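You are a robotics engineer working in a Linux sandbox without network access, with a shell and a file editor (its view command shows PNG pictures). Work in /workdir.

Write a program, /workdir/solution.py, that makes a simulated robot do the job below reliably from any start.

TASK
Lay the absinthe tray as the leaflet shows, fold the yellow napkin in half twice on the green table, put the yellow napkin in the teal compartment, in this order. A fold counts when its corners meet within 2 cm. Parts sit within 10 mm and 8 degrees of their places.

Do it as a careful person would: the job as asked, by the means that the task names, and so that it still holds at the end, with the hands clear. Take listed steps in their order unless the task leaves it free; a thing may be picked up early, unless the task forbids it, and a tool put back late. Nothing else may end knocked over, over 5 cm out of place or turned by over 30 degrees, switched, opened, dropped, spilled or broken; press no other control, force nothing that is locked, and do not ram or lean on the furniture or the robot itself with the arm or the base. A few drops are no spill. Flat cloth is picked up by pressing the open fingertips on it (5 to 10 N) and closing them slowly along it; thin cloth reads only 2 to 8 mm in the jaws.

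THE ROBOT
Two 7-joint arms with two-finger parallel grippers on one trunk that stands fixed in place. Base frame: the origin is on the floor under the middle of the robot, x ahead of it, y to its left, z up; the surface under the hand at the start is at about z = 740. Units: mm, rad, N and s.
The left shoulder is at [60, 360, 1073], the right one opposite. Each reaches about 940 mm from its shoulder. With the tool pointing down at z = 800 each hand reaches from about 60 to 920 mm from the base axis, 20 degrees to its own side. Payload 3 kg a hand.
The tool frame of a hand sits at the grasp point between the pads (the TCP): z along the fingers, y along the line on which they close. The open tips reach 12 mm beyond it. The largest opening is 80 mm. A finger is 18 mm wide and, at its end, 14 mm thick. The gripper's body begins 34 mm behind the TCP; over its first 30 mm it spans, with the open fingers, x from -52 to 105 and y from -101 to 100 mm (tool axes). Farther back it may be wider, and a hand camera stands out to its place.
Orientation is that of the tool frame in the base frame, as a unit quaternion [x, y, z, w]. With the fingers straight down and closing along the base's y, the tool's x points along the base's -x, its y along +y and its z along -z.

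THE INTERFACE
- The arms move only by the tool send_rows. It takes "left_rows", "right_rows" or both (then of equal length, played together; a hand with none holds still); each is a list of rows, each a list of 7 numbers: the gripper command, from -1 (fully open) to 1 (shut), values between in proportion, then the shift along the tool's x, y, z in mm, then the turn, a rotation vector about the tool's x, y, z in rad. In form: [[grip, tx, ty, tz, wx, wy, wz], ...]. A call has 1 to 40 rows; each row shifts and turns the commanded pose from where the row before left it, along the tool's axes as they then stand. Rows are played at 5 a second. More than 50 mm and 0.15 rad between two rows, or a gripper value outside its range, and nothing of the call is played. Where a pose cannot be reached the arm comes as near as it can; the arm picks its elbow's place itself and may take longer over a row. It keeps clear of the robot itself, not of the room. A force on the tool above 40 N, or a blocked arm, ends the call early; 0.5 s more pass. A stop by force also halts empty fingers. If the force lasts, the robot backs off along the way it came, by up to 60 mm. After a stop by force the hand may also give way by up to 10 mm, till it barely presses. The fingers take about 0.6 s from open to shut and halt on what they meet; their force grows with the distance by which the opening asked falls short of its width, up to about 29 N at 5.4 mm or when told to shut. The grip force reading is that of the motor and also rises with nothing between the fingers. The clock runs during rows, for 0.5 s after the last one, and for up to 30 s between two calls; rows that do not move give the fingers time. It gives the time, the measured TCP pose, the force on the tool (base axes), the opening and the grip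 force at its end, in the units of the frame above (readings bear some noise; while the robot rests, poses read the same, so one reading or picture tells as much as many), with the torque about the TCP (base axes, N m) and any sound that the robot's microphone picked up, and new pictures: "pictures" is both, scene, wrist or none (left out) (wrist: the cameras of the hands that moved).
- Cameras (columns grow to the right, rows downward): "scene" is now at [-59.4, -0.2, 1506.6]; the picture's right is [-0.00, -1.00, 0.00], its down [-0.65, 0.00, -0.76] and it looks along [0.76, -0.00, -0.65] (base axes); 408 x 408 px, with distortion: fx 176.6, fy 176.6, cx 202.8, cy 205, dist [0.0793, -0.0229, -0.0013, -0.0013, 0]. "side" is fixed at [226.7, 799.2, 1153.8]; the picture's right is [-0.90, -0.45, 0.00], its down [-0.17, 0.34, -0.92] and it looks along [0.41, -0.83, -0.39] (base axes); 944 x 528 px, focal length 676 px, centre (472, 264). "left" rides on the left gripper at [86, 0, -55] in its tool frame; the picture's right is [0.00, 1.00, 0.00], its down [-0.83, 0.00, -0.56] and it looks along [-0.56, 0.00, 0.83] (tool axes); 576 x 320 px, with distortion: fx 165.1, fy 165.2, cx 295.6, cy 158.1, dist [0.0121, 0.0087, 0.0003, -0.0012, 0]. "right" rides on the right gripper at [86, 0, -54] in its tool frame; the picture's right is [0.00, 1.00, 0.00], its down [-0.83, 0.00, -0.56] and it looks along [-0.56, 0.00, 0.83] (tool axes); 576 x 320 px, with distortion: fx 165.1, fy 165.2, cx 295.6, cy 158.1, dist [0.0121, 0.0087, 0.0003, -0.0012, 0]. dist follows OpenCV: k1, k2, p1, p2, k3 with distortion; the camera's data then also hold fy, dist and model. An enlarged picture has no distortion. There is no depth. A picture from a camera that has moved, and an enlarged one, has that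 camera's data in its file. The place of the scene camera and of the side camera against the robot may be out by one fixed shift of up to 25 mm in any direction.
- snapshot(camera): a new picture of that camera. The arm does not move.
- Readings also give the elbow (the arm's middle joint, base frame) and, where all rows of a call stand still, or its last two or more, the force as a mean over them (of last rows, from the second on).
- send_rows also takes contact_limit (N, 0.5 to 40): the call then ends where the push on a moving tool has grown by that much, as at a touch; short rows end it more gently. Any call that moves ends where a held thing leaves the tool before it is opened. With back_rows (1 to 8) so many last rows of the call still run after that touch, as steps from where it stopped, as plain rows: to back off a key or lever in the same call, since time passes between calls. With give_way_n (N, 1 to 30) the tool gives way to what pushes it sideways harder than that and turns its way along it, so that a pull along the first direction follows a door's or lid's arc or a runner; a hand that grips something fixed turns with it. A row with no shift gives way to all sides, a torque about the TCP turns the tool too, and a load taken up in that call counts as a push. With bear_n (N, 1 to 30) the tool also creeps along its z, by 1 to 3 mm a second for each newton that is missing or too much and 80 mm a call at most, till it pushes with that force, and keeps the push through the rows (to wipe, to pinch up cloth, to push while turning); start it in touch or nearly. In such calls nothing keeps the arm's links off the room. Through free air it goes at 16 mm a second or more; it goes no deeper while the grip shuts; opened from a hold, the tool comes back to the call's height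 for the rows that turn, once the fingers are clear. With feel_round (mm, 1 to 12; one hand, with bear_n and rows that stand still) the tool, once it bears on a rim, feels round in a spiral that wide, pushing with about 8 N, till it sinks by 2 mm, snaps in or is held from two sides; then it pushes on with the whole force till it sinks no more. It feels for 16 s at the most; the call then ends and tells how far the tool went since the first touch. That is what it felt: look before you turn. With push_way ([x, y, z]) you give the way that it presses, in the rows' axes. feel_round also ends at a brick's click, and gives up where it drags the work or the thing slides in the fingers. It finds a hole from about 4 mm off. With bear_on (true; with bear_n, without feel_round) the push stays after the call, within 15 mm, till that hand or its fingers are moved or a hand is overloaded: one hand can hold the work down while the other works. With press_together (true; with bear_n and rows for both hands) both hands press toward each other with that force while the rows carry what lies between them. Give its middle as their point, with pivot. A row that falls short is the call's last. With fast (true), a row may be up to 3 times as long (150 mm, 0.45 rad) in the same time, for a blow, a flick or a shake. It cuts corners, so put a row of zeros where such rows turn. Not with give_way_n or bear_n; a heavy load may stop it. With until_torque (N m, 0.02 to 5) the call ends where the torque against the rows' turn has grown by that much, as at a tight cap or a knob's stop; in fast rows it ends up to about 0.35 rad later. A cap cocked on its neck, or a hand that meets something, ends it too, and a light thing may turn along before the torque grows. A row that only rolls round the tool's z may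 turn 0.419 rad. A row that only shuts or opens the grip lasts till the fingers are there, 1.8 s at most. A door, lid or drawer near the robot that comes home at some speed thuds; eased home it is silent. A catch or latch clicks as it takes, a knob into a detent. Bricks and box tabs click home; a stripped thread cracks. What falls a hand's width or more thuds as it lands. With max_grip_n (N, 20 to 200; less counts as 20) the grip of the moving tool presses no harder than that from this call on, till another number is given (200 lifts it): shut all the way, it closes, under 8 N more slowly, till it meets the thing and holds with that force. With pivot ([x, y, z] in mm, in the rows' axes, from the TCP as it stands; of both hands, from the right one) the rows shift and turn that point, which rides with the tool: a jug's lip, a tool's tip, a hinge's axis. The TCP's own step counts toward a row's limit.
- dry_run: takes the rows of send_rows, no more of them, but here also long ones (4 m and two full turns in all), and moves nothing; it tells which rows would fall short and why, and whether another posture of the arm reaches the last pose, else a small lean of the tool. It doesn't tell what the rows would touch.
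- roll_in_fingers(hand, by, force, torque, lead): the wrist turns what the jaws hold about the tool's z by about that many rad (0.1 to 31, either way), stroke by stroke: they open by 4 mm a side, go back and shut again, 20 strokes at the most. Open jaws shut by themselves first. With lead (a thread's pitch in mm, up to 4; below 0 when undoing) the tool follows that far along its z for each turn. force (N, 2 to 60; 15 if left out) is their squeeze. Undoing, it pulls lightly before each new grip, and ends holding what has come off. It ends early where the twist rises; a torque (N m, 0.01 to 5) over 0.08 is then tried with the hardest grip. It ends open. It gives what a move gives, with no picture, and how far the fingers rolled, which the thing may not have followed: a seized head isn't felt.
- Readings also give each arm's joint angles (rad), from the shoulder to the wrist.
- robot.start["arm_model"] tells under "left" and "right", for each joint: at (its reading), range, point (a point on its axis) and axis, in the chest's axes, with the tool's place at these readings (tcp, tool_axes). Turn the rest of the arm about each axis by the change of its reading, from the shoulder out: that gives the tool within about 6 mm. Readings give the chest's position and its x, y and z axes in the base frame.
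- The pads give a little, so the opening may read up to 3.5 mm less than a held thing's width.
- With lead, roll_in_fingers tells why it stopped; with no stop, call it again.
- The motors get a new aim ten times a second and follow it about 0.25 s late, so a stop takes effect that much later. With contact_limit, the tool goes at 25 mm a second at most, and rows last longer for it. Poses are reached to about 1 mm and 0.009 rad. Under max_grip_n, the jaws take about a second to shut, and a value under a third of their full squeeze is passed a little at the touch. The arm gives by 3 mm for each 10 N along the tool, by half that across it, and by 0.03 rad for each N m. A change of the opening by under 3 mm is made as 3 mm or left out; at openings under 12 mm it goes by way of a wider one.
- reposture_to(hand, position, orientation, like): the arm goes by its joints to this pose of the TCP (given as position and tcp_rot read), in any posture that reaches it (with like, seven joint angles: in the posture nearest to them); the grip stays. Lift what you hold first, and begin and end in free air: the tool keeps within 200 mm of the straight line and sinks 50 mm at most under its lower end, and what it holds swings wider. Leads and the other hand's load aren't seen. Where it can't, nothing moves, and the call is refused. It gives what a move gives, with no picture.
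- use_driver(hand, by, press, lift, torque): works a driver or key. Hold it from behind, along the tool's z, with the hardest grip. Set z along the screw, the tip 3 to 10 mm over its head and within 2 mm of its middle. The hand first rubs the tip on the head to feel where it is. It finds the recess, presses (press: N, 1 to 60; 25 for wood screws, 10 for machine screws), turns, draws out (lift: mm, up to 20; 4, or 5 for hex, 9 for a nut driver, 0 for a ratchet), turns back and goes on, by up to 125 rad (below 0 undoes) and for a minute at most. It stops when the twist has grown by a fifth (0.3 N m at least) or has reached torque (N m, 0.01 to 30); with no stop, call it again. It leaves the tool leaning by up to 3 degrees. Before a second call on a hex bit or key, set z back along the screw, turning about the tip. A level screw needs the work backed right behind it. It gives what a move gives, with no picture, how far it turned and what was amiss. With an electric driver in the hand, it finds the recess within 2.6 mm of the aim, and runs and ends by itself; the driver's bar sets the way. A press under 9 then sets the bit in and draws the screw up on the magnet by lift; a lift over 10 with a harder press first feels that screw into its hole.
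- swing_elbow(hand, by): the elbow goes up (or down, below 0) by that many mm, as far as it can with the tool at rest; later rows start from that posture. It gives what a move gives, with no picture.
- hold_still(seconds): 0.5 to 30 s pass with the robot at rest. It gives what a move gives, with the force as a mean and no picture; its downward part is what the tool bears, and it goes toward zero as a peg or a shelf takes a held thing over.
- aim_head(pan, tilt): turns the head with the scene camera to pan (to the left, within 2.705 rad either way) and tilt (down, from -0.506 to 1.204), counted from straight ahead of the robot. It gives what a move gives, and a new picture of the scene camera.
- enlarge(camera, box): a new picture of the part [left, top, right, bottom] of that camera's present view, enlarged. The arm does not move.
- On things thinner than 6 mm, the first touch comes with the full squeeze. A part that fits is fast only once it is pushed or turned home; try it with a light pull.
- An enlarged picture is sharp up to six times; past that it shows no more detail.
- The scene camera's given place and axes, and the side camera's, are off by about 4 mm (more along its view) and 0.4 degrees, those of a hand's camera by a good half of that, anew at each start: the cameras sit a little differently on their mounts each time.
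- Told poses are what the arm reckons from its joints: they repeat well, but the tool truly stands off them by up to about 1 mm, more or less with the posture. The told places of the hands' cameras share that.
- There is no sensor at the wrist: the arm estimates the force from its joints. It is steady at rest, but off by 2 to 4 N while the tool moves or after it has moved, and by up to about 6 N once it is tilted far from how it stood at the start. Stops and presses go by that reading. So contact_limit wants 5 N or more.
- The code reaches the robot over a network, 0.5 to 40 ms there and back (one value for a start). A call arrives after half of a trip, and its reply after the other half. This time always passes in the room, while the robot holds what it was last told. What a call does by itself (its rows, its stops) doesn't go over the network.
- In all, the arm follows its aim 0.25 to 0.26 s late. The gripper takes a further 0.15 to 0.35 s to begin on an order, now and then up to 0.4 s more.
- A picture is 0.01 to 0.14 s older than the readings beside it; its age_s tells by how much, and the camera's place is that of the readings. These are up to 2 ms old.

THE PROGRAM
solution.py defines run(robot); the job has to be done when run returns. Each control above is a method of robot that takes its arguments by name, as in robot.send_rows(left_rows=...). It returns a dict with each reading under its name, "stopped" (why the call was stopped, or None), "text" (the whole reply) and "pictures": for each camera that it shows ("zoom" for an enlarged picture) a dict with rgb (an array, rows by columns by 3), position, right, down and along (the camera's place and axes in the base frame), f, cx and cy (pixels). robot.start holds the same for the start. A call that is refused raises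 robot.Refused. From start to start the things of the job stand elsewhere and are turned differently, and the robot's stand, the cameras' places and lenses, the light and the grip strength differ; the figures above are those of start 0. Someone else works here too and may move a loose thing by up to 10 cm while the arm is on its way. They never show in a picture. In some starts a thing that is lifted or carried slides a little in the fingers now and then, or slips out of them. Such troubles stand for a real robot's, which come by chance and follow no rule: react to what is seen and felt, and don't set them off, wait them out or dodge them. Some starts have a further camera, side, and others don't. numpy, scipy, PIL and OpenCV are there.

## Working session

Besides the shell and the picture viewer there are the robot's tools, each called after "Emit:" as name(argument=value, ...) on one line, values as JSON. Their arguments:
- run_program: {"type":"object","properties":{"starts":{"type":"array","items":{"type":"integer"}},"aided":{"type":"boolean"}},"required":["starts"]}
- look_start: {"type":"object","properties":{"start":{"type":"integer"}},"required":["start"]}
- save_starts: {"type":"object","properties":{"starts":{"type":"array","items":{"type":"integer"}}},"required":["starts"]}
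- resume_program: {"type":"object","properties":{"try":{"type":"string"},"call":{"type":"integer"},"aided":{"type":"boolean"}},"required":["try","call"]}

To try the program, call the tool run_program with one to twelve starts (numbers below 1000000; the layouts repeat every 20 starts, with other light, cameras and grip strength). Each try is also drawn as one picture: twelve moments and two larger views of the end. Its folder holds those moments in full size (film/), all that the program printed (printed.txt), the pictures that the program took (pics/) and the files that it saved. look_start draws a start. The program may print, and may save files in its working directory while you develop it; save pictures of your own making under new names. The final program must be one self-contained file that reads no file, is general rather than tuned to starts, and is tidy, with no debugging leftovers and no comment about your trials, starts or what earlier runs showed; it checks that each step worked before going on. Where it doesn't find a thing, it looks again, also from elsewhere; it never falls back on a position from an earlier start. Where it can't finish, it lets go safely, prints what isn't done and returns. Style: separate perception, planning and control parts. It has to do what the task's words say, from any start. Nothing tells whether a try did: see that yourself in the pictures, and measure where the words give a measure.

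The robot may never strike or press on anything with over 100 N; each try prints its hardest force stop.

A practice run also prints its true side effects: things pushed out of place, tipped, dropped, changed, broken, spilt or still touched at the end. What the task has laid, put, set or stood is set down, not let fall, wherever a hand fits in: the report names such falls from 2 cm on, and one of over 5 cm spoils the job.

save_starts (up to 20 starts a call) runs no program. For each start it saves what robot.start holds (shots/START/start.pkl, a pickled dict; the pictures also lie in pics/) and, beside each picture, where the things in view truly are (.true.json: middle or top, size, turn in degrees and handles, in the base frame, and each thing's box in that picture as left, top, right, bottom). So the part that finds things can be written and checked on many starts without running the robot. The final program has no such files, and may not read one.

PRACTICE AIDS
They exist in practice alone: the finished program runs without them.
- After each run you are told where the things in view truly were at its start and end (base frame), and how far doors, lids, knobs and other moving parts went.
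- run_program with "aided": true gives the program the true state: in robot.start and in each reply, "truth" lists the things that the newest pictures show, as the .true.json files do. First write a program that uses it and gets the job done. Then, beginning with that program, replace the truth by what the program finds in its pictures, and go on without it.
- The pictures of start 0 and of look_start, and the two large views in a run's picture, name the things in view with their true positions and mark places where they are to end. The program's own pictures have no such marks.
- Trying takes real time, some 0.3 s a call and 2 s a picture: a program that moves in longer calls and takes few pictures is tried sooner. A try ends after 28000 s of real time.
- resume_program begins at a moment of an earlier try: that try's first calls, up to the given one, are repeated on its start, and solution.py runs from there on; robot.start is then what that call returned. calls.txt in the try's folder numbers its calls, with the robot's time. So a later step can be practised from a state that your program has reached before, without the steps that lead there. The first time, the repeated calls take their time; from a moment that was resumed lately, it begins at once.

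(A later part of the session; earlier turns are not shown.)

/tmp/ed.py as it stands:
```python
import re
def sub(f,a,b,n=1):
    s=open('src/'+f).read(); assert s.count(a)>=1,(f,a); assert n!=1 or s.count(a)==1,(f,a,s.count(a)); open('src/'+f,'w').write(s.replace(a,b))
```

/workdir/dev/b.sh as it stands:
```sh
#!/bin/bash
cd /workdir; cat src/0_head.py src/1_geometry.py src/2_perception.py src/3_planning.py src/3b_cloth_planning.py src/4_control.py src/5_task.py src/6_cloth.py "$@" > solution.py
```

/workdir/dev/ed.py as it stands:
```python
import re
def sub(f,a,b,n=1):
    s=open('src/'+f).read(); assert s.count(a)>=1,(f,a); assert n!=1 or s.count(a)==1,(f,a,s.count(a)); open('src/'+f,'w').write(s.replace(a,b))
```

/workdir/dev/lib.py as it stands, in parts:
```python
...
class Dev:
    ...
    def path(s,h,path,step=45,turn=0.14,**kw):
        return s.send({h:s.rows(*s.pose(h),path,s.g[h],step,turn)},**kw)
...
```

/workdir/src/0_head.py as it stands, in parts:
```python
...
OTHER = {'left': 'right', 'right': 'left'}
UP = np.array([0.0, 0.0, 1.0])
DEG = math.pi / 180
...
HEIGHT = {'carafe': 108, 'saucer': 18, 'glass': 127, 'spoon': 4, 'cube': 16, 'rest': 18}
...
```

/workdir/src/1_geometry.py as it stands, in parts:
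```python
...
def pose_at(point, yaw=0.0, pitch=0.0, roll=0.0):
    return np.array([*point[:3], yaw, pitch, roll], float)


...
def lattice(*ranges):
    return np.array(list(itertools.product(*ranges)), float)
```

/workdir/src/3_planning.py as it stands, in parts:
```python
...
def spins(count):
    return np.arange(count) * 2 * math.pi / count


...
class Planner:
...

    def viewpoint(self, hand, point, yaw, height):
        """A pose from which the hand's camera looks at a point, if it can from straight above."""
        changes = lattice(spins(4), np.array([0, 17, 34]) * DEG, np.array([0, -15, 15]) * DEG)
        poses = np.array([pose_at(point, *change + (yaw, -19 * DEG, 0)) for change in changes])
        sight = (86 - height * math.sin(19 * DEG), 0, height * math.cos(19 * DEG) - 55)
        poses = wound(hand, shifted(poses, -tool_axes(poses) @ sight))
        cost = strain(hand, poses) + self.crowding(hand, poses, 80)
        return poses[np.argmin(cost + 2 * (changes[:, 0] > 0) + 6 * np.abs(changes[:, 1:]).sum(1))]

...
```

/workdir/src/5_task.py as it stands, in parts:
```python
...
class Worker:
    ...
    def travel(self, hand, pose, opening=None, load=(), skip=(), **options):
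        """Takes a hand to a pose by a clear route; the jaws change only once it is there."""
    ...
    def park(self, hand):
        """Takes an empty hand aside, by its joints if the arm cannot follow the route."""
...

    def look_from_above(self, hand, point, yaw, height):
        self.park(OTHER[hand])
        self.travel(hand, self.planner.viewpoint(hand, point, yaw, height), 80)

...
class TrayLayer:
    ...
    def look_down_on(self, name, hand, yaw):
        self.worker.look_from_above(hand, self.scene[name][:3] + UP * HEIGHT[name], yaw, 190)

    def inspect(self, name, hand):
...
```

View /tmp/m.png

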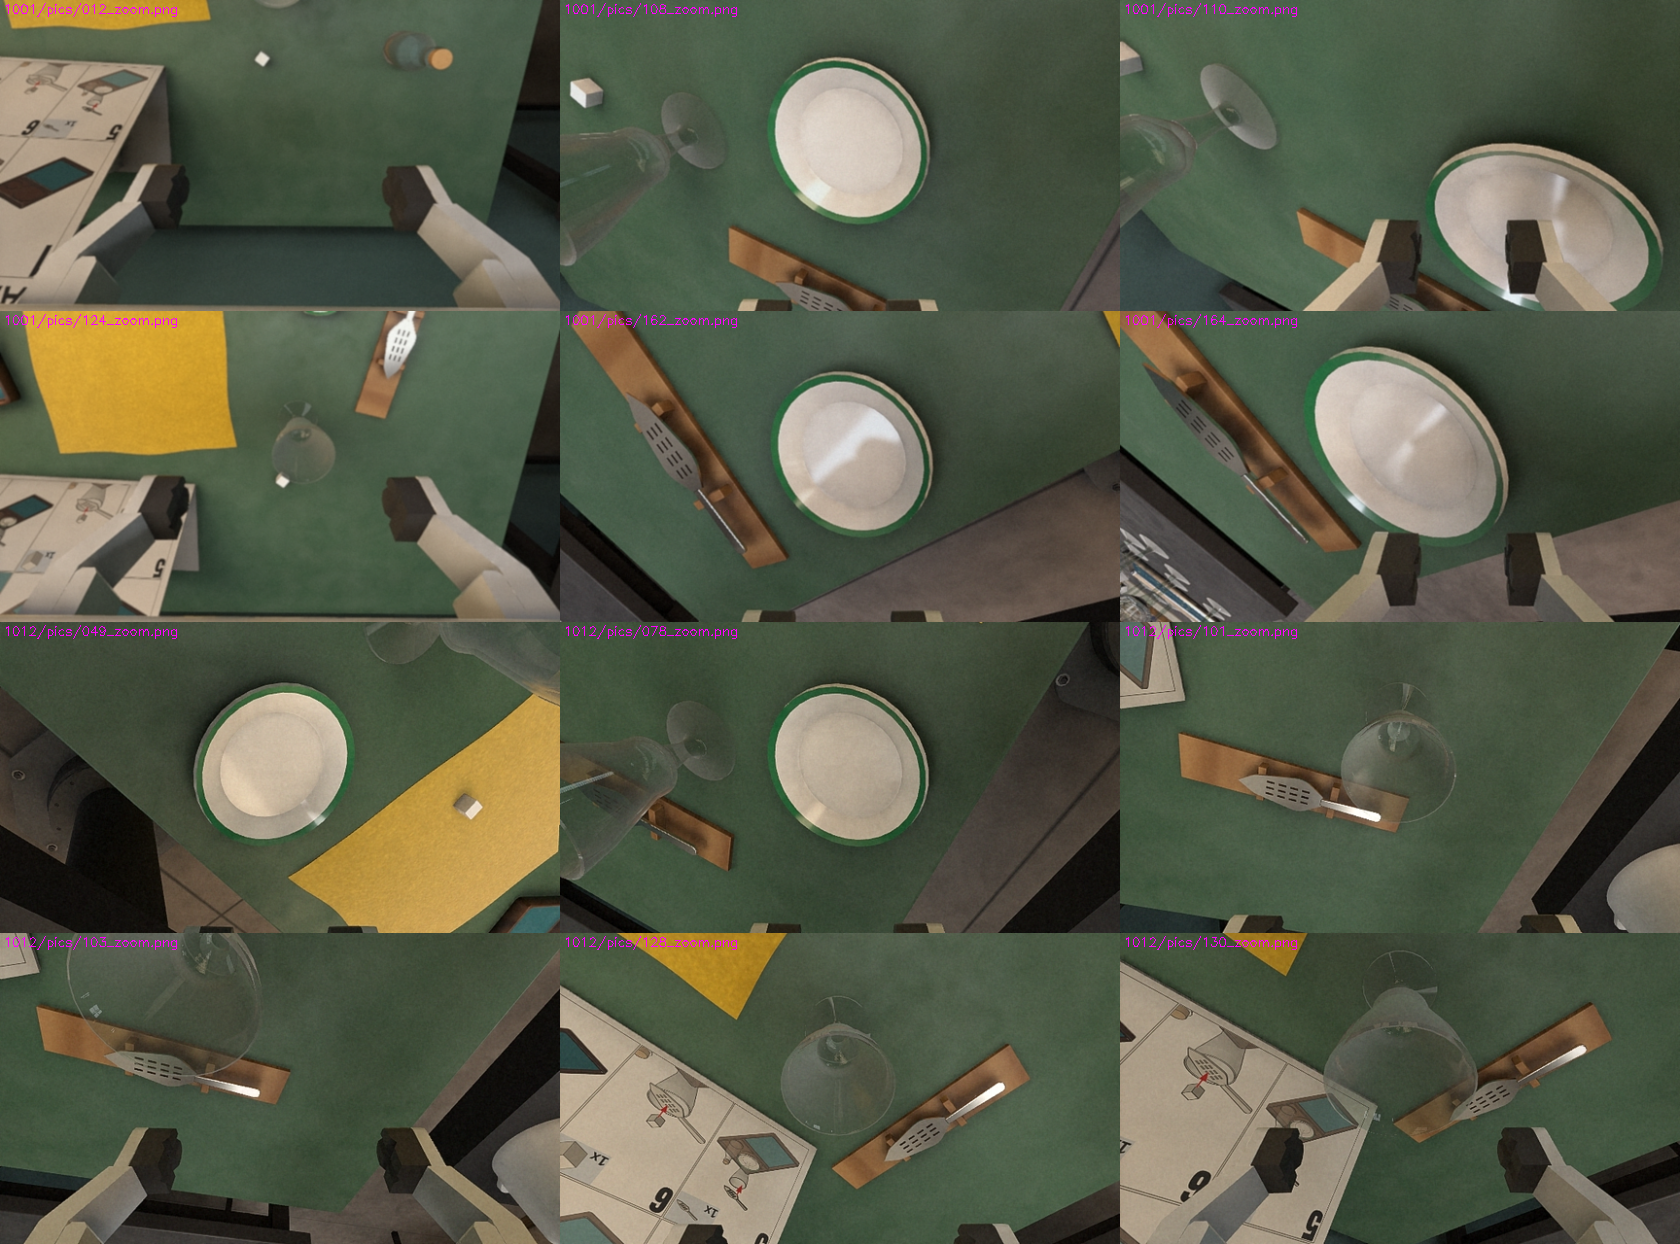

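```bash
cd /workdir && python3 - <<'E'
import sys; sys.path.insert(0,'dev')
from ed import sub
sub('3_planning.py','''    def viewpoint(self, hand, point, yaw, height):
        """A pose from which the hand's camera looks at a point, if it can from straight above."""
        changes = lattice(spins(4), np.array([0, 17, 34]) * DEG, np.array([0, -15, 15]) * DEG)
        poses = np.array([pose_at(point, *change + (yaw, -19 * DEG, 0)) for change in changes])
''','''    def viewpoint(self, hand, point, yaw, height, slant):
        """A pose from which the hand's camera looks down at a point, if it can at that slant."""
        changes = lattice(spins(4), np.array([0, 17, 34]) * DEG, np.array([0, -15, 15]) * DEG)
        angles = changes + (yaw, slant - 19 * DEG, 0)
        poses = np.array([pose_at(point, *attitude) for attitude in angles])
''')
sub('5_task.py','''    def look_from_above(self, hand, point, yaw, height):
        self.park(OTHER[hand])
        self.travel(hand, self.planner.viewpoint(hand, point, yaw, height), 80)''','''    def look_from_above(self, hand, point, yaw, height, slant=0):
        self.park(OTHER[hand])
        self.travel(hand, self.planner.viewpoint(hand, point, yaw, height, slant), 80)''')
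sub('5_task.py','''        self.worker.look_from_above(hand, self.scene[name][:3] + UP * HEIGHT[name], yaw, 190)
''','''        slant = 30 * DEG * (name == 'cube')  # from straight above, the steel under it may glare
        top = self.scene[name][:3] + UP * HEIGHT[name]
        self.worker.look_from_above(hand, top, yaw, 190, slant)
''')
E
grep -n "viewpoint" src/*.py dev/fake.py dev/trace.py; bash dev/fk.sh 2>&1 | tail -30 | cut -c1-200
```

```text
src/3_planning.py:272:    def viewpoint(self, hand, point, yaw, height, slant):
src/5_task.py:47:        self.travel(hand, self.planner.viewpoint(hand, point, yaw, height, slant), 80)
0 calls 168 rows 2021 rep 50 dev 20 fold2:0.34(r4) stow:0.32(r4) j1/3/5 max [1.2  0.9  2.05] 8s
1 calls 182 rows 2158 rep 54 dev 19 spoon:0.40(l4) fold1:0.38(r4) j1/3/5 max [0.93 0.9  1.98] 12s
2 calls 142 rows 1848 rep 45 dev 19 carafe:0.39(r4) saucer:0.37(r6) fold1:0.38(r4) stow:0.38(r4) j1/3/5 max [1.84 1.5  1.96] 8s
3 calls 157 rows 2000 rep 54 dev 20 carafe:0.34(r4) saucer:0.29(r6) fold2:0.34(r4) stow:0.33(r4) j1/3/5 max [2.02 1.44 2.05] 14s
4 calls 182 rows 2212 rep 51 dev 20 glass:0.39(l7) spoon:0.25(l7) cube:0.36(r2) fold1:0.38(r4) stow:0.37(r4) j1/3/5 max [1.2  0.84 2.03] 14s
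5 calls 155 rows 1901 rep 48 dev 19 fold1:0.38(r4) stow:0.38(r4) j1/3/5 max [1.31 1.02 1.96] 7s
6 calls 157 rows 2008 rep 55 dev 20 carafe:0.37(r4) j1/3/5 max [1.37 1.33 2.08] 15s
7 calls 151 rows 1856 rep 48 dev 20 carafe:0.34(r4) fold1:0.33(r4) fold2:0.35(r4) stow:0.34(r4) j1/3/5 max [1.11 1.06 2.31] 7s
8 calls 182 rows 2226 rep 49 dev 20  j1/3/5 max [1.09 0.95 2.01] 11s
9 calls 165 rows 2047 rep 45 dev 19 fold2:0.34(r4) stow:0.33(r4) j1/3/5 max [1.03 1.09 1.99] 12s
10 calls 155 rows 1910 rep 56 dev 19 fold1:0.34(r4) fold2:0.30(r4) stow:0.36(l4) j1/3/5 max [1.51 1.1  2.02] 7s
11 calls 182 rows 2263 rep 46 dev 20 cube:0.36(r2) j1/3/5 max [0.93 0.84 2.01] 12s
12 calls 141 rows 1823 rep 54 dev 19 carafe:0.33(r4) spoon:0.36(r2) fold1:0.37(r4) fold2:0.32(r4) stow:0.28(r7) end:0.36(r7) j1/3/5 max [1.2  1.06 1.96] 9s
13 calls 172 rows 2097 rep 53 dev 19 carafe:0.33(r4) saucer:0.24(r6) fold2:0.34(r4) stow:0.33(r4) j1/3/5 max [1.88 1.43 1.99] 13s
14 calls 155 rows 1957 rep 53 dev 19 carafe:0.35(r6) saucer:0.39(r7) fold1:0.38(r4) stow:0.38(r4) j1/3/5 max [1.56 1.17 1.96] 9s
15 calls 168 rows 2054 rep 40 dev 17 cube:0.36(r2) j1/3/5 max [1.07 0.82 1.82] 12s
16 calls 140 rows 1670 rep 45 dev 19 cube:0.39(l4) fold1:0.37(r4) fold2:0.32(r4) stow:0.26(r4) j1/3/5 max [1.34 0.93 1.96] 7s
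17 calls 163 rows 1984 rep 53 dev 20 carafe:0.37(r4) fold1:0.39(r4) stow:0.39(r4) j1/3/5 max [1.46 1.25 2.28] 9s
18 calls 169 rows 2051 rep 60 dev 19 spoon:0.34(r4) fold1:0.38(r4) j1/3/5 max [1.16 0.9  1.98] 12s
19 calls 163 rows 1980 rep 45 dev 20 glass:0.36(l7) fold1:0.38(r4) stow:0.38(r4) j1/3/5 max [1.25 1.   1.96] 8s
3.0 3.3 3.3 4.4 4.6 5.0 5.4 5.7
lean lean 27 27 lean lean 27 27 lean lean 27 27 lean lean 27 27 lean 27 lean 27 lean lean 27 27 lean 27 lean lean 27 27 lean 27 lean 27 lean 27 lean 27 lean 27
saucer 6.1 cube 17.7 spoon 9.4 spoon 6.1 carafe 9.7 cube 12.1 cube 10.0 cube 7.8 cube 7.9 saucer 6.1
```

```bash
cd /workdir && bash dev/b.sh dev/trace.py && cp -r src old/src_092
```

```text
(no output)
```

Emit:
run_program(starts=[871,873,874,875,876,877,878,879,860,862,867,872], aided=true)

```text
start 871: the program ran to its end; ended at 700 s after 326 calls; force stops 0; side effects: none; picture: runs/092_start871/film.png
truly, at the start (base frame, mm): walnut serving tray middle [773.0, -477.0, 751.0], turned -77.0 degrees; corked water carafe middle [876.0, 353.0, 794.0], turned -53.0 degrees; green-rimmed saucer middle [600.0, 179.0, 749.0], turned -96.0 degrees; absinthe glass middle [862.0, 211.0, 803.0], turned 103.0 degrees; slotted spoon middle [656.0, 335.0, 760.0], turned -159.0 degrees; sugar cube middle [871.0, -65.0, 748.0], turned -76.0 degrees; yellow napkin middle [666.0, -46.0, 740.0], its own corners [[503.0, 104.0, 741.0], [516.0, -198.0, 741.0], [820.0, -190.0, 741.0], [806.0, 112.0, 741.0]], 100% lying open; green table top [820.0, -50.0, 740.0], turned -90.0 degrees; teal compartment top [709.0, -491.0, 746.0], turned -77.0 degrees
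truly, at the end (base frame, mm): walnut serving tray middle [773.0, -477.0, 751.0], turned -77.0 degrees; corked water carafe middle [889.0, -514.0, 800.0], turned -161.0 degrees; green-rimmed saucer middle [868.0, -417.0, 755.0], turned -141.0 degrees; absinthe glass middle [868.0, -415.0, 814.0], turned -19.0 degrees; slotted spoon middle [862.0, -391.0, 880.0], turned 103.0 degrees; sugar cube middle [866.0, -416.0, 888.0], turned -168.0 degrees; yellow napkin middle [704.0, -488.0, 749.0], its own corners [[766.0, -407.0, 747.0], [761.0, -412.0, 749.0], [755.0, -415.0, 750.0], [762.0, -416.0, 747.0]], 27% lying open; green table top [820.0, -50.0, 740.0], turned -90.0 degrees; teal compartment top [709.0, -491.0, 746.0], turned -77.0 degrees
Looking again: stopped in row 4 (left hand): the held thing left the tool; the commanded pose is now the measured one

start 873: the program ran to its end; ended at 595 s after 286 calls; force stops 0; side effects: none; picture: runs/092_start873/film.png
truly, at the start (base frame, mm): walnut serving tray middle [673.0, -414.0, 751.0], turned 65.0 degrees; corked water carafe middle [788.0, 158.0, 794.0], turned 119.0 degrees; green-rimmed saucer middle [435.0, 242.0, 749.0], turned -26.0 degrees; absinthe glass middle [577.0, 214.0, 803.0], turned -5.0 degrees; slotted spoon middle [567.0, 368.0, 760.0], turned 180.0 degrees; sugar cube middle [719.0, 437.0, 748.0], turned -84.0 degrees; yellow napkin middle [543.0, -3.0, 740.0], its own corners [[371.0, 137.0, 741.0], [403.0, -164.0, 741.0], [705.0, -138.0, 741.0], [673.0, 163.0, 741.0]], 100% lying open; green table top [720.0, 0.0, 740.0], turned -90.0 degrees; teal compartment top [733.0, -443.0, 746.0], turned 65.0 degrees; spoon rest middle [586.0, 368.0, 749.0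], turned -90.0 degrees
truly, at the end (base frame, mm): walnut serving tray middle [673.0, -414.0, 751.0], turned 65.0 degrees; corked water carafe middle [607.0, -314.0, 800.0], turned 124.0 degrees; green-rimmed saucer middle [565.0, -402.0, 755.0], turned 40.0 degrees; absinthe glass middle [565.0, -404.0, 814.0], turned -60.0 degrees; slotted spoon middle [553.0, -427.0, 880.0], turned -115.0 degrees; sugar cube middle [563.0, -404.0, 888.0], turned 155.0 degrees; yellow napkin middle [732.0, -446.0, 749.0], its own corners [[634.0, -476.0, 747.0], [638.0, -473.0, 749.0], [645.0, -473.0, 750.0], [645.0, -469.0, 747.0]], 28% lying open; green table top [720.0, 0.0, 740.0], turned -90.0 degrees; teal compartment top [733.0, -443.0, 746.0], turned 65.0 degrees

start 874: the program ran to its end; ended at 556 s after 265 calls; force stops 0; side effects: none; picture: runs/092_start874/film.png
truly, at the start (base frame, mm): walnut serving tray middle [670.0, -493.0, 751.0], turned 170.0 degrees; corked water carafe middle [777.0, 153.0, 794.0], turned 41.0 degrees; green-rimmed saucer middle [512.0, 159.0, 749.0], turned -90.0 degrees; absinthe glass middle [660.0, 154.0, 803.0], turned 139.0 degrees; slotted spoon middle [608.0, 261.0, 760.0], turned -177.0 degrees; sugar cube middle [758.0, 344.0, 748.0], turned 115.0 degrees; yellow napkin middle [604.0, -77.0, 740.0], its own corners [[454.0, 86.0, 741.0], [442.0, -216.0, 741.0], [745.0, -234.0, 741.0], [757.0, 68.0, 741.0]], 100% lying open; green table top [770.0, -100.0, 740.0], turned -90.0 degrees; teal compartment top [681.0, -428.0, 746.0], turned 170.0 degrees; spoon rest middle [627.0, 262.0, 749.0], turned -87.0 degrees
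truly, at the end (base frame, mm): walnut serving tray middle [670.0, -493.0, 751.0], turned 170.0 degrees; corked water carafe middle [593.0, -585.0, 800.0], turned -148.0 degrees; green-rimmed saucer middle [692.0, -603.0, 755.0], turned -39.0 degrees; absinthe glass middle [692.0, -601.0, 814.0], turned 69.0 degrees; slotted spoon middle [716.0, -605.0, 880.0], turned -9.0 degrees; sugar cube middle [692.0, -600.0, 888.0], turned -10.0 degrees; yellow napkin middle [674.0, -434.0, 749.0], its own corners [[591.0, -495.0, 747.0], [598.0, -493.0, 748.0], [604.0, -493.0, 750.0], [599.0, -484.0, 747.0]], 27% lying open; green table top [770.0, -100.0, 740.0], turned -90.0 degrees; teal compartment top [681.0, -428.0, 746.0], turned 170.0 degrees

start 875: the program ran to its end; ended at 577 s after 270 calls; force stops 0; side effects: none; picture: runs/092_start875/film.png
truly, at the start (base frame, mm): walnut serving tray middle [714.0, -431.0, 751.0], turned -134.0 degrees; corked water carafe middle [783.0, 160.0, 794.0], turned -89.0 degrees; green-rimmed saucer middle [554.0, 225.0, 749.0], turned -180.0 degrees; absinthe glass middle [689.0, 156.0, 803.0], turned -100.0 degrees; slotted spoon middle [689.0, 345.0, 760.0], turned -165.0 degrees; sugar cube middle [807.0, 54.0, 749.0], turned -4.0 degrees; yellow napkin middle [666.0, -46.0, 740.0], its own corners [[503.0, 104.0, 741.0], [516.0, -198.0, 741.0], [820.0, -191.0, 741.0], [806.0, 112.0, 741.0]], 100% lying open; green table top [820.0, -50.0, 740.0], turned -90.0 degrees; teal compartment top [666.0, -385.0, 746.0], turned -134.0 degrees; spoon rest middle [708.0, 350.0, 749.0], turned -75.0 degrees; leaflet middle [965.0, 36.0, 873.0], turned -93.0 degrees
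truly, at the end (base frame, mm): walnut serving tray middle [714.0, -431.0, 751.0], turned -134.0 degrees; corked water carafe middle [746.0, -545.0, 800.0], turned -57.0 degrees; green-rimmed saucer middle [814.0, -473.0, 755.0], turned 123.0 degrees; absinthe glass middle [816.0, -472.0, 814.0], turned -113.0 degrees; slotted spoon middle [834.0, -453.0, 880.0], turned 46.0 degrees; sugar cube middle [816.0, -472.0, 888.0], turned -44.0 degrees; yellow napkin middle [666.0, -379.0, 749.0], its own corners [[769.0, -387.0, 747.0], [764.0, -385.0, 748.0], [757.0, -381.0, 750.0], [757.0, -390.0, 747.0]], 28% lying open; green table top [820.0, -50.0, 740.0], turned -90.0 degrees; teal compartment top [666.0, -385.0, 746.0], turned -134.0 degrees

start 876: the program ran to its end; ended at 461 s after 251 calls; force stops 0; side effects: none; picture: runs/092_start876/film.png
truly, at the start (base frame, mm): walnut serving tray middle [512.0, -321.0, 751.0], turned -108.0 degrees; corked water carafe middle [667.0, 34.0, 794.0], turned -122.0 degrees; green-rimmed saucer middle [380.0, 251.0, 749.0], turned -102.0 degrees; absinthe glass middle [553.0, 250.0, 803.0], turned -118.0 degrees; slotted spoon middle [449.0, 366.0, 760.0], turned 177.0 degrees; sugar cube middle [411.0, 94.0, 749.0], turned 61.0 degrees; yellow napkin middle [466.0, 4.0, 740.0], its own corners [[303.0, 154.0, 741.0], [316.0, -148.0, 741.0], [620.0, -141.0, 741.0], [606.0, 162.0, 741.0]], 100% lying open; green table top [620.0, 0.0, 740.0], turned -90.0 degrees; teal compartment top [449.0, -300.0, 746.0], turned -108.0 degrees; leaflet middle [853.0, 12.0, 873.0], turned -89.0 degrees; spoon rest middle [468.0, 365.0, 749.0], turned -93.0 degrees
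truly, at the end (base frame, mm): walnut serving tray middle [512.0, -321.0, 751.0], turned -108.0 degrees; corked water carafe middle [592.0, -411.0, 800.0], turned -154.0 degrees; green-rimmed saucer middle [623.0, -316.0, 755.0], turned 166.0 degrees; absinthe glass middle [622.0, -315.0, 814.0], turned -165.0 degrees; slotted spoon middle [629.0, -293.0, 880.0], turned 72.0 degrees; sugar cube middle [622.0, -316.0, 888.0], turned 71.0 degrees; yellow napkin middle [399.0, 2.0, 744.0], its own corners [[527.0, 85.0, 741.0], [391.0, 57.0, 748.0], [372.0, 57.0, 767.0], [525.0, 70.0, 741.0]], 38% lying open; green table top [620.0, 0.0, 740.0], turned -90.0 degrees; teal compartment top [449.0, -300.0, 746.0], turned -108.0 degrees
Looking again: the left hand fell short
Looking again: the napkin is not seen lying folded once
Looking again: the napkin is not seen lying folded once
Looking again: the napkin is not seen lying folded once
Not done: the second fold, smoothing the folded napkin, putting it in the teal compartment, smoothing it there, the last check of the tray (given up after 4 tries)

start 877: the program ran to its end; ended at 298 s after 172 calls; force stops 0; side effects: none; picture: runs/092_start877/film.png
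truly, at the start (base frame, mm): walnut serving tray middle [659.0, -206.0, 751.0], turned 76.0 degrees; corked water carafe middle [815.0, 295.0, 794.0], turned 42.0 degrees; green-rimmed saucer middle [527.0, 340.0, 749.0], turned -93.0 degrees; absinthe glass middle [705.0, 350.0, 803.0], turned -93.0 degrees; slotted spoon middle [706.0, 505.0, 760.0], turned 152.0 degrees; sugar cube middle [613.0, 305.0, 748.0], turned -152.0 degrees; yellow napkin middle [616.0, 104.0, 740.0], its own corners [[453.0, 254.0, 741.0], [466.0, -48.0, 741.0], [770.0, -41.0, 741.0], [756.0, 262.0, 741.0]], 100% lying open; green table top [770.0, 100.0, 740.0], turned -90.0 degrees; teal compartment top [723.0, -222.0, 746.0], turned 76.0 degrees
truly, at the end (base frame, mm): walnut serving tray middle [659.0, -206.0, 751.0], turned 76.0 degrees; corked water carafe middle [576.0, -123.0, 800.0], turned -62.0 degrees; green-rimmed saucer middle [551.0, -217.0, 755.0], turned -158.0 degrees; absinthe glass middle [553.0, -220.0, 814.0], turned -134.0 degrees; slotted spoon middle [706.0, 505.0, 760.0], turned 152.0 degrees; sugar cube middle [613.0, 305.0, 748.0], turned -152.0 degrees; yellow napkin middle [616.0, 104.0, 740.0], its own corners [[453.0, 254.0, 741.0], [466.0, -48.0, 741.0], [770.0, -41.0, 741.0], [756.0, 262.0, 741.0]], 100% lying open; green table top [770.0, 100.0, 740.0], turned -90.0 degrees; teal compartment top [723.0, -222.0, 746.0], turned 76.0 degrees
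Looking again: no way to bring the spoon to its place
Looking again: no way to bring the spoon to its place
Looking again: no way to bring the spoon to its place
Looking again: no way to bring the spoon to its place
Looking again: no way to bring the spoon to its place
Not done: laying the tray, the first fold, the second fold, smoothing the folded napkin, putting it in the teal compartment, smoothing it there, the last check of the tray (no way to bring the spoon to its place)

start 878: the program ran to its end; ended at 583 s after 289 calls; force stops 0; side effects: none; picture: runs/092_start878/film.png
truly, at the start (base frame, mm): walnut serving tray middle [584.0, -408.0, 751.0], turned -163.0 degrees; corked water carafe middle [656.0, 218.0, 794.0], turned 92.0 degrees; green-rimmed saucer middle [439.0, 247.0, 749.0], turned 176.0 degrees; absinthe glass middle [709.0, 380.0, 803.0], turned -34.0 degrees; slotted spoon middle [436.0, 395.0, 760.0], turned 161.0 degrees; sugar cube middle [531.0, 63.0, 749.0], turned 179.0 degrees; yellow napkin middle [516.0, 4.0, 740.0], its own corners [[353.0, 154.0, 741.0], [366.0, -148.0, 741.0], [670.0, -141.0, 741.0], [656.0, 162.0, 741.0]], 100% lying open; green table top [670.0, 0.0, 740.0], turned -90.0 degrees; teal compartment top [565.0, -345.0, 746.0], turned -163.0 degrees; leaflet middle [884.0, 79.0, 873.0], turned -87.0 degrees; spoon rest middle [454.0, 389.0, 749.0], turned -109.0 degrees
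truly, at the end (base frame, mm): walnut serving tray middle [584.0, -408.0, 751.0], turned -163.0 degrees; corked water carafe middle [556.0, -526.0, 800.0], turned 50.0 degrees; green-rimmed saucer middle [652.0, -494.0, 755.0], turned 42.0 degrees; absinthe glass middle [653.0, -494.0, 814.0], turned -107.0 degrees; slotted spoon middle [677.0, -486.0, 880.0], turned 17.0 degrees; sugar cube middle [652.0, -494.0, 888.0], turned 108.0 degrees; yellow napkin middle [560.0, -350.0, 749.0], its own corners [[510.0, -442.0, 747.0], [515.0, -434.0, 749.0], [523.0, -432.0, 750.0], [516.0, -432.0, 747.0]], 27% lying open; green table top [670.0, 0.0, 740.0], turned -90.0 degrees; teal compartment top [565.0, -345.0, 746.0], turned -163.0 degrees

start 879: the program ran to its end; ended at 566 s after 270 calls; force stops 0; side effects: none; picture: runs/092_start879/film.png
truly, at the start (base frame, mm): walnut serving tray middle [637.0, -381.0, 751.0], turned -22.0 degrees; corked water carafe middle [810.0, 212.0, 794.0], turned 175.0 degrees; green-rimmed saucer middle [526.0, 243.0, 749.0], turned -25.0 degrees; absinthe glass middle [634.0, 485.0, 803.0], turned 75.0 degrees; slotted spoon middle [543.0, 376.0, 760.0], turned 177.0 degrees; sugar cube middle [776.0, 412.0, 748.0], turned 60.0 degrees; yellow napkin middle [616.0, 4.0, 740.0], its own corners [[453.0, 154.0, 741.0], [466.0, -148.0, 741.0], [770.0, -141.0, 741.0], [756.0, 162.0, 741.0]], 100% lying open; green table top [770.0, 0.0, 740.0], turned -90.0 degrees; teal compartment top [612.0, -442.0, 746.0], turned -22.0 degrees; spoon rest middle [562.0, 375.0, 749.0], turned -93.0 degrees
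truly, at the end (base frame, mm): walnut serving tray middle [637.0, -381.0, 751.0], turned -22.0 degrees; corked water carafe middle [732.0, -308.0, 800.0], turned 123.0 degrees; green-rimmed saucer middle [641.0, -273.0, 755.0], turned -107.0 degrees; absinthe glass middle [639.0, -273.0, 814.0], turned 53.0 degrees; slotted spoon middle [617.0, -263.0, 880.0], turned 158.0 degrees; sugar cube middle [640.0, -272.0, 888.0], turned -22.0 degrees; yellow napkin middle [608.0, -444.0, 749.0], its own corners [[575.0, -347.0, 747.0], [577.0, -354.0, 749.0], [574.0, -361.0, 750.0], [580.0, -355.0, 747.0]], 28% lying open; green table top [770.0, 0.0, 740.0], turned -90.0 degrees; teal compartment top [612.0, -442.0, 746.0], turned -22.0 degrees

start 860: the program ran to its end; ended at 579 s after 273 calls; force stops 0; side effects: none; picture: runs/092_start860/film.png
truly, at the start (base frame, mm): walnut serving tray middle [602.0, -323.0, 751.0], turned -109.0 degrees; corked water carafe middle [806.0, 349.0, 794.0], turned 2.0 degrees; green-rimmed saucer middle [556.0, 222.0, 749.0], turned -172.0 degrees; absinthe glass middle [692.0, 263.0, 803.0], turned -173.0 degrees; slotted spoon middle [488.0, 363.0, 760.0], turned -179.0 degrees; sugar cube middle [726.0, 91.0, 748.0], turned 171.0 degrees; yellow napkin middle [566.0, 4.0, 740.0], its own corners [[403.0, 154.0, 741.0], [416.0, -148.0, 741.0], [720.0, -141.0, 741.0], [706.0, 162.0, 741.0]], 100% lying open; green table top [720.0, 0.0, 740.0], turned -90.0 degrees; teal compartment top [539.0, -302.0, 746.0], turned -109.0 degrees; spoon rest middle [507.0, 363.0, 749.0], turned -89.0 degrees; leaflet middle [916.0, 16.0, 873.0], turned -89.0 degrees
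truly, at the end (base frame, mm): walnut serving tray middle [602.0, -323.0, 751.0], turned -109.0 degrees; corked water carafe middle [680.0, -414.0, 800.0], turned -102.0 degrees; green-rimmed saucer middle [714.0, -321.0, 755.0], turned 113.0 degrees; absinthe glass middle [713.0, -319.0, 814.0], turned 139.0 degrees; slotted spoon middle [720.0, -296.0, 880.0], turned 71.0 degrees; sugar cube middle [712.0, -319.0, 888.0], turned -108.0 degrees; yellow napkin middle [535.0, -302.0, 749.0], its own corners [[629.0, -262.0, 747.0], [625.0, -264.0, 748.0], [619.0, -263.0, 750.0], [622.0, -267.0, 747.0]], 28% lying open; green table top [720.0, 0.0, 740.0], turned -90.0 degrees; teal compartment top [539.0, -302.0, 746.0], turned -109.0 degrees

start 862: the program ran to its end; ended at 528 s after 247 calls; force stops 0; side effects: none; picture: runs/092_start862/film.png
truly, at the start (base frame, mm): walnut serving tray middle [623.0, -251.0, 751.0], turned 97.0 degrees; corked water carafe middle [813.0, 105.0, 794.0], turned 175.0 degrees; green-rimmed saucer middle [558.0, 295.0, 749.0], turned -115.0 degrees; absinthe glass middle [852.0, 414.0, 803.0], turned -180.0 degrees; slotted spoon middle [596.0, 458.0, 760.0], turned 175.0 degrees; sugar cube middle [695.0, 297.0, 748.0], turned 4.0 degrees; yellow napkin middle [616.0, 54.0, 740.0], its own corners [[453.0, 204.0, 741.0], [466.0, -98.0, 741.0], [770.0, -91.0, 741.0], [756.0, 212.0, 741.0]], 100% lying open; green table top [770.0, 50.0, 740.0], turned -90.0 degrees; teal compartment top [689.0, -243.0, 746.0], turned 97.0 degrees; spoon rest middle [615.0, 456.0, 749.0], turned -95.0 degrees
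truly, at the end (base frame, mm): walnut serving tray middle [623.0, -251.0, 751.0], turned 97.0 degrees; corked water carafe middle [512.0, -204.0, 800.0], turned 108.0 degrees; green-rimmed saucer middle [528.0, -302.0, 755.0], turned -48.0 degrees; absinthe glass middle [527.0, -302.0, 814.0], turned 158.0 degrees; slotted spoon middle [530.0, -330.0, 880.0], turned -82.0 degrees; sugar cube middle [527.0, -304.0, 888.0], turned 8.0 degrees; yellow napkin middle [691.0, -246.0, 749.0], its own corners [[625.0, -326.0, 747.0], [626.0, -319.0, 749.0], [632.0, -316.0, 750.0], [631.0, -317.0, 747.0]], 27% lying open; green table top [770.0, 50.0, 740.0], turned -90.0 degrees; teal compartment top [689.0, -243.0, 746.0], turned 97.0 degrees

start 867: the program ran to its end; ended at 535 s after 256 calls; force stops 0; side effects: none; picture: runs/092_start867/film.png
truly, at the start (base frame, mm): walnut serving tray middle [583.0, -261.0, 751.0], turned -38.0 degrees; corked water carafe middle [751.0, 308.0, 794.0], turned -127.0 degrees; green-rimmed saucer middle [449.0, 334.0, 749.0], turned 87.0 degrees; absinthe glass middle [599.0, 298.0, 803.0], turned 3.0 degrees; slotted spoon middle [633.0, 493.0, 760.0], turned 153.0 degrees; sugar cube middle [726.0, 194.0, 748.0], turned 96.0 degrees; yellow napkin middle [566.0, 104.0, 740.0], its own corners [[403.0, 254.0, 741.0], [416.0, -48.0, 741.0], [720.0, -41.0, 741.0], [706.0, 262.0, 741.0]], 100% lying open; green table top [720.0, 100.0, 740.0], turned -90.0 degrees; teal compartment top [543.0, -313.0, 746.0], turned -38.0 degrees; spoon rest middle [650.0, 484.0, 749.0], turned -117.0 degrees
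truly, at the end (base frame, mm): walnut serving tray middle [583.0, -261.0, 751.0], turned -38.0 degrees; corked water carafe middle [696.0, -219.0, 800.0], turned -150.0 degrees; green-rimmed saucer middle [616.0, -154.0, 755.0], turned -15.0 degrees; absinthe glass middle [618.0, -154.0, 814.0], turned -36.0 degrees; slotted spoon middle [599.0, -139.0, 880.0], turned 142.0 degrees; sugar cube middle [618.0, -155.0, 888.0], turned 142.0 degrees; yellow napkin middle [537.0, -313.0, 749.0], its own corners [[532.0, -210.0, 748.0], [530.0, -216.0, 749.0], [529.0, -224.0, 750.0], [533.0, -221.0, 747.0]], 28% lying open; green table top [720.0, 100.0, 740.0], turned -90.0 degrees; teal compartment top [543.0, -313.0, 746.0], turned -38.0 degrees

start 872: the program ran to its end; ended at 520 s after 251 calls; force stops 0; side effects: none; picture: runs/092_start872/film.png
truly, at the start (base frame, mm): walnut serving tray middle [486.0, -429.0, 751.0], turned 130.0 degrees; corked water carafe middle [352.0, 402.0, 794.0], turned -109.0 degrees; green-rimmed saucer middle [345.0, 202.0, 749.0], turned -92.0 degrees; absinthe glass middle [468.0, 235.0, 803.0], turned 92.0 degrees; slotted spoon middle [536.0, 337.0, 760.0], turned 177.0 degrees; sugar cube middle [481.0, 42.0, 749.0], turned -70.0 degrees; yellow napkin middle [466.0, -46.0, 740.0], its own corners [[303.0, 104.0, 741.0], [316.0, -198.0, 741.0], [620.0, -191.0, 741.0], [606.0, 112.0, 741.0]], 100% lying open; green table top [620.0, -50.0, 740.0], turned -90.0 degrees; teal compartment top [536.0, -387.0, 746.0], turned 130.0 degrees; leaflet middle [779.0, 69.0, 873.0], turned -85.0 degrees
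truly, at the end (base frame, mm): walnut serving tray middle [486.0, -429.0, 751.0], turned 130.0 degrees; corked water carafe middle [369.0, -447.0, 800.0], turned -39.0 degrees; green-rimmed saucer middle [433.0, -526.0, 755.0], turned 69.0 degrees; absinthe glass middle [432.0, -527.0, 814.0], turned 12.0 degrees; slotted spoon middle [447.0, -544.0, 880.0], turned -50.0 degrees; sugar cube middle [432.0, -526.0, 888.0], turned -140.0 degrees; yellow napkin middle [539.0, -387.0, 749.0], its own corners [[435.0, -380.0, 747.0], [443.0, -376.0, 750.0], [447.0, -381.0, 752.0], [449.0, -379.0, 747.0]], 28% lying open; green table top [620.0, -50.0, 740.0], turned -90.0 degrees; teal compartment top [536.0, -387.0, 746.0], turned 130.0 degrees
```

```bash
cd /workdir; grep -vE "^  (see|rec) " runs/092_start876/log.txt | tail -22 | cut -c1-330; echo; head -50 runs/092_start877/log.txt | cut -c1-200; for d in runs/092_*; do echo "$d $(grep 'NAP folded' $d/log.txt | head -2 | cut -d' ' -f4 | tr '\n' ' ') | $(grep 'NAP end' $d/log.txt | cut -d' ' -f4,7 | tr '\n' ' ') | $(grep -m1 'NAP folded' $d/log.txt | sed 's/.* B//') $(tail -2 $d/log.txt | head -1)"; done
```

```text
  slide 0 true [0.8,-0.4,-0.8] #82
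LAID spoon misfit 0.19 true [2.,-1.2,0.,0.] t 180.50 #88
PLAN cube right cost 3.6 spot None yaw 62 pitch 0 rel roll 0 spin 180 cpu 0.1 #88
  picked cube 15.50 21.80 #95
  stays spoon best 0.36 [-1.2,0.4,0.,2.] open 15.50 #98
LAID cube misfit 0.21 true [0.8,-0.7,0.,-1.] t 207.00 #104
NAP edge err -0.68 #110
NAP sides err [[1.7,-0.7],[2.1,-0.1],[-0.5,0.7],[0.2,-1.2]] #117
LANE F 269.32 [395.3,-60.] later 1.1 cpu 0.8 #117
NAP pinch 2.20 2.20 #122
NAP strip 0.50 y -4 [[1,0],[-8,-7],[-305,-10],[-302,-5]] hang 28 #135
NAP clamp True 2.50 2.20 lean 22 F [1.2,0.1,8.6] #156
  STOP left None [-112.,-2.5,8.2] [346.7,60.8,835.1,-1.6,-0.,-0.] [0.2,0.1,0.5,2.7,-0.2,0.4,-0.6] ['right hand out of reach, approached as far as the arm can: row 4 (row 4: joint 5, 6, 7 at its end (1 is at the shoulder); short by 15.0 mm and 0.017 r'] #159
  STOP right None [-124.9,-2.3,4.7] [335.7,-64.2,831.6,1.6,0.,0.] [1.1,0.5,-0.4,2.1,-2.8,-0.6,2.1] ['right hand out of reach, approached as far as the arm can: row 4 (row 4: joint 5, 6, 7 at its end (1 is at the shoulder); short by 15.0 mm and 0.017 r'] #159
PRINT Looking again: the left hand fell short #159
  STOP right None [0.9,-0.2,-119.7] [336.6,-64.3,820.3,1.6,0.,0.] [1.2,0.5,-0.5,2.1,-2.7,-0.6,1.9] ['right hand out of reach, approached as far as the arm can: row 4 (row 4: the arm would meet the other arm; short by 21.0 mm and 0.0 rad)'] #164
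  STOP right None [31.1,495.5,-211.2] [371.1,-184.5,868.8,1.3,0.,0.] [1.,0.3,-0.5,2.3,-2.9,-0.6,2.1] ['right hand out of reach, approached as far as the arm can: row 6 (row 6: joint 5, 6, 7 at its end (1 is at the shoulder); short by 10.0 mm and 0.017 r'] #169
  STOP right None [-0.9,-1.6,-225.7] [370.2,-186.1,874.3,1.3,0.,0.] [1.,0.3,-0.5,2.3,-2.9,-0.6,2.1] ['right hand out of reach, approached as far as the arm can: row 1 (row 1: joint 5, 6, 7 at its end (1 is at the shoulder); short by 10.0 mm and 0.017 r'] #170
PRINT Looking again: the napkin is not seen lying folded once #189
PRINT Looking again: the napkin is not seen lying folded once #211
PRINT Looking again: the napkin is not seen lying folded once #232
PRINT Not done: the second fold, smoothing the folded napkin, putting it in the teal compartment, smoothing it there, the last check of the tray (given up after 4 tries) #246

  rec table fit 0.87 err [-7.6,-0.,0.,0.] cpu 1.66 #12
  rec leaflet fit 0.75 err [-2.,-0.9,0.,0.1] cpu 2.02 #12
  rec tray fit 0.80 err [-2.6,-0.8,0.,0.1] cpu 4.28 #12
  rec rest fit 0.68 err [-3.2,-3.6,0.,0.3] cpu 1.72 #12
  rec saucer fit 0.86 err [-2.8,-1.2,0.,0.] cpu 0.81 #12
  rec carafe fit 0.66 err [-2.9,-2.,0.,0.] cpu 0.76 #12
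  rec spoon fit 0.57 err [2.3,8.4,-18.,-1.2] cpu 2.95 #12
  rec cube fit 0.64 err [-3.7,-1.9,0.,-2.3] cpu 1.38 #12
  rec glass fit 0.42 err [-1.5,-1.8,0.,0.] cpu 1.23 #12
  see tray 1 10 fit 0.69 err [0.5,-1.5,0.,-0.1] moved 3 #16
PLAN carafe left cost 0.1 spot None yaw 15 pitch 0 rel roll 0 spin 195 cpu 0.1 #16
  see carafe 1 35 fit 0.75 err [-1.7,-2.,0.,0.] moved 1 #20
  see carafe 1 35 fit 0.62 err [-1.3,-1.8,0.,0.] moved 0 #22
  picked carafe 26.80 41.60 #25
  stays tray best 0.58 [-1.2,-1.4,0.,-0.2] open 26.80 #29
  see carafe 1 14 fit 0.52 err [-2.,-0.3,0.,0.] moved 1 #35
LAID carafe misfit 0.07 true [-0.9,-3.2,0.,-0.] t 76.70 #35
PLAN saucer right cost 5.0 spot None yaw 105 pitch 0 rel roll 36 spin 330 cpu 0.4 #35
  see saucer 1 35 fit 0.96 err [-0.4,-0.8,0.,0.] moved 2 #41
  see saucer 1 35 fit 0.73 err [-1.,-0.2,0.,0.] moved 1 #43
  picked saucer 7.30 42.00 #46
  stays tray best 0.46 [-1.5,-0.2,0.,0.3] open 3.10 #50
  see saucer 1 14 fit 0.81 err [0.1,-0.5,0.,-0.] moved 4 #56
LAID saucer misfit 0.36 true [2.7,-1.7,0.,0.] t 120.90 #56
PLAN glass left cost 0.0 spot None yaw -45 pitch 0 rel roll 0 spin 195 cpu 0.3 #56
  see glass 1 35 fit 0.44 err [-1.,-0.8,0.,0.] moved 1 #62
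  see glass 1 35 fit 0.46 err [-0.6,-0.7,0.,0.] moved 0 #64
  picked glass 70.50 41.80 #67
  stays saucer best 0.72 [-1.6,-0.2,0.,-0.] open 69.40 #72
  see glass 1 14 fit 0.41 err [-1.9,-0.,0.,-0.] moved 1 #78
LAID glass misfit 0.25 true [0.3,-4.3,0.,-0.] t 168.80 #78
PRINT Looking again: no way to bring the spoon to its place #78
  STOP left None [-3.1,-1.2,2.4] [336.9,678.8,1082.4,0.,-0.,-0.] [-0.2,-0.5,-0.6,2.4,-0.3,1.1,-0.6] [] #79
  see leaflet 8 12 fit 0.82 err [-2.2,-2.2,0.,0.2] moved 1 #93
  rec leaflet fit 0.82 err [-2.,-0.9,0.,0.1] cpu 0.52 #93
  see tray 8 12 fit 0.65 err [0.4,1.,0.,0.6] moved 3 #93
  rec tray fit 0.65 err [0.5,-1.5,0.,-0.1] cpu 0.44 #93
  see rest 8 12 fit 0.61 err [-2.5,-4.2,0.,0.3] moved 1 #93
  rec rest fit 0.61 err [-3.2,-3.6,0.,0.3] cpu 0.10 #93
  see spoon 8 12 fit 0.55 err [4.6,8.8,-18.,-0.4] moved 2 #93
  rec spoon fit 0.55 err [2.3,8.4,-18.,-1.2] cpu 0.10 #93
  see cube 8 12 fit 0.58 err [-2.8,-1.8,0.,0.2] moved 1 #93
  rec cube fit 0.58 err [-2.8,-1.8,0.,0.2] cpu 0.06 #93
PRINT Looking again: no way to bring the spoon to its place #93
  see leaflet 8 12 fit 0.77 err [-2.5,-2.3,0.,0.1] moved 2 #112
  rec leaflet fit 0.77 err [-2.,-0.9,0.,0.1] cpu 0.46 #112
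  see tray 8 12 fit 0.66 err [-0.3,0.3,0.,0.6] moved 2 #112
  rec tray fit 0.66 err [0.5,-1.5,0.,-0.1] cpu 0.40 #112
  see rest 8 12 fit 0.67 err [-2.9,-3.9,0.,0.2] moved 0 #112
  rec rest fit 0.67 err [-3.2,-3.6,0.,0.3] cpu 0.09 #112
runs/092_start860 10.3 10.3  | 10.5 [1.,2.,4.,1.] 10.5 [1.,2.,4.,1.]  |  [[8,-1],[3,-10],[6,-8],[10,-6]] #203   see cube 1 4 fit 0.70 err [-0.4,-0.8,0.,-1.1] moved 0 #271
runs/092_start862 10.9 10.9  | 12.6 [1.,3.,4.,1.] 12.6 [1.,3.,4.,1.]  |  [[7,-1],[1,-10],[5,-8],[8,-7]] #173   see cube 1 4 fit 0.66 err [-1.,-0.9,0.,0.1] moved 2 #245
runs/092_start867 11.4 11.4  | 14.5 [2.,3.,4.,1.] 14.5 [2.,3.,4.,1.]  |  [[10,-2],[2,-11],[5,-7],[9,-3]] #184   see cube 1 4 fit 0.68 err [0.4,-0.3,0.,0.4] moved 2 #253
runs/092_start871 11.7 11.7  | 13.9 [1.,3.,4.,1.] 13.9 [1.,3.,4.,1.]  |  [[9,-2],[2,-11],[5,-6],[8,-6]] #255   see cube 1 4 fit 0.76 err [-0.8,-0.,0.,0.2] moved 2 #324
runs/092_start872 27.4 20.4  | 29.7 [1.,3.,23.,1.] 14.0 [1.,4.,6.,1.]  |  [[10,-2],[4,-14],[-6,-15],[8,-10]] #178   see cube 1 4 fit 0.56 err [-0.5,0.3,0.,-0.4] moved 1 #249
runs/092_start873 11.7 11.7  | 13.0 [1.,3.,4.,1.] 13.0 [1.,3.,4.,1.]  |  [[11,-3],[5,-13],[8,-9],[12,-6]] #215   see cube 1 4 fit 0.51 err [-0.4,0.6,0.,1.4] moved 1 #283
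runs/092_start874 11.8 11.8  | 13.6 [1.,2.,4.,1.] 13.6 [1.,2.,4.,1.]  |  [[13,-2],[8,-12],[5,-1],[10,-2]] #194   see cube 1 4 fit 0.57 err [-0.8,0.7,0.,0.5] moved 0 #264
runs/092_start875 12.2 12.2  | 18.1 [1.,2.,12.,1.] 13.7 [1.,2.,4.,1.]  |  [[11,-1],[4,-11],[7,-5],[11,-5]] #199   see cube 1 4 fit 0.71 err [-0.7,-0.5,0.,0.6] moved 1 #269
runs/092_start876  |  |    rec rest fit 0.85 err [-0.2,0.9,0.,-0.1] cpu 0.10 #246
runs/092_start877  |  |    rec cube fit 0.60 err [-4.,-2.5,0.,-1.9] cpu 0.06 #166
runs/092_start878 10.6 10.6  | 16.7 [1.,3.,4.,1.] 16.7 [1.,3.,4.,1.]  |  [[11,-2],[4,-11],[4,-6],[7,-6]] #216   see cube 1 4 fit 0.75 err [-0.9,-1.5,0.,-0.3] moved 0 #287
runs/092_start879 10.3 10.3  | 14.4 [1.,3.,4.,1.] 14.4 [1.,3.,4.,1.]  |  [[10,-3],[5,-12],[4,-5],[8,-6]] #197   see cube 1 4 fit 0.52 err [-1.4,-0.,0.,-0.3] moved 1 #268
```

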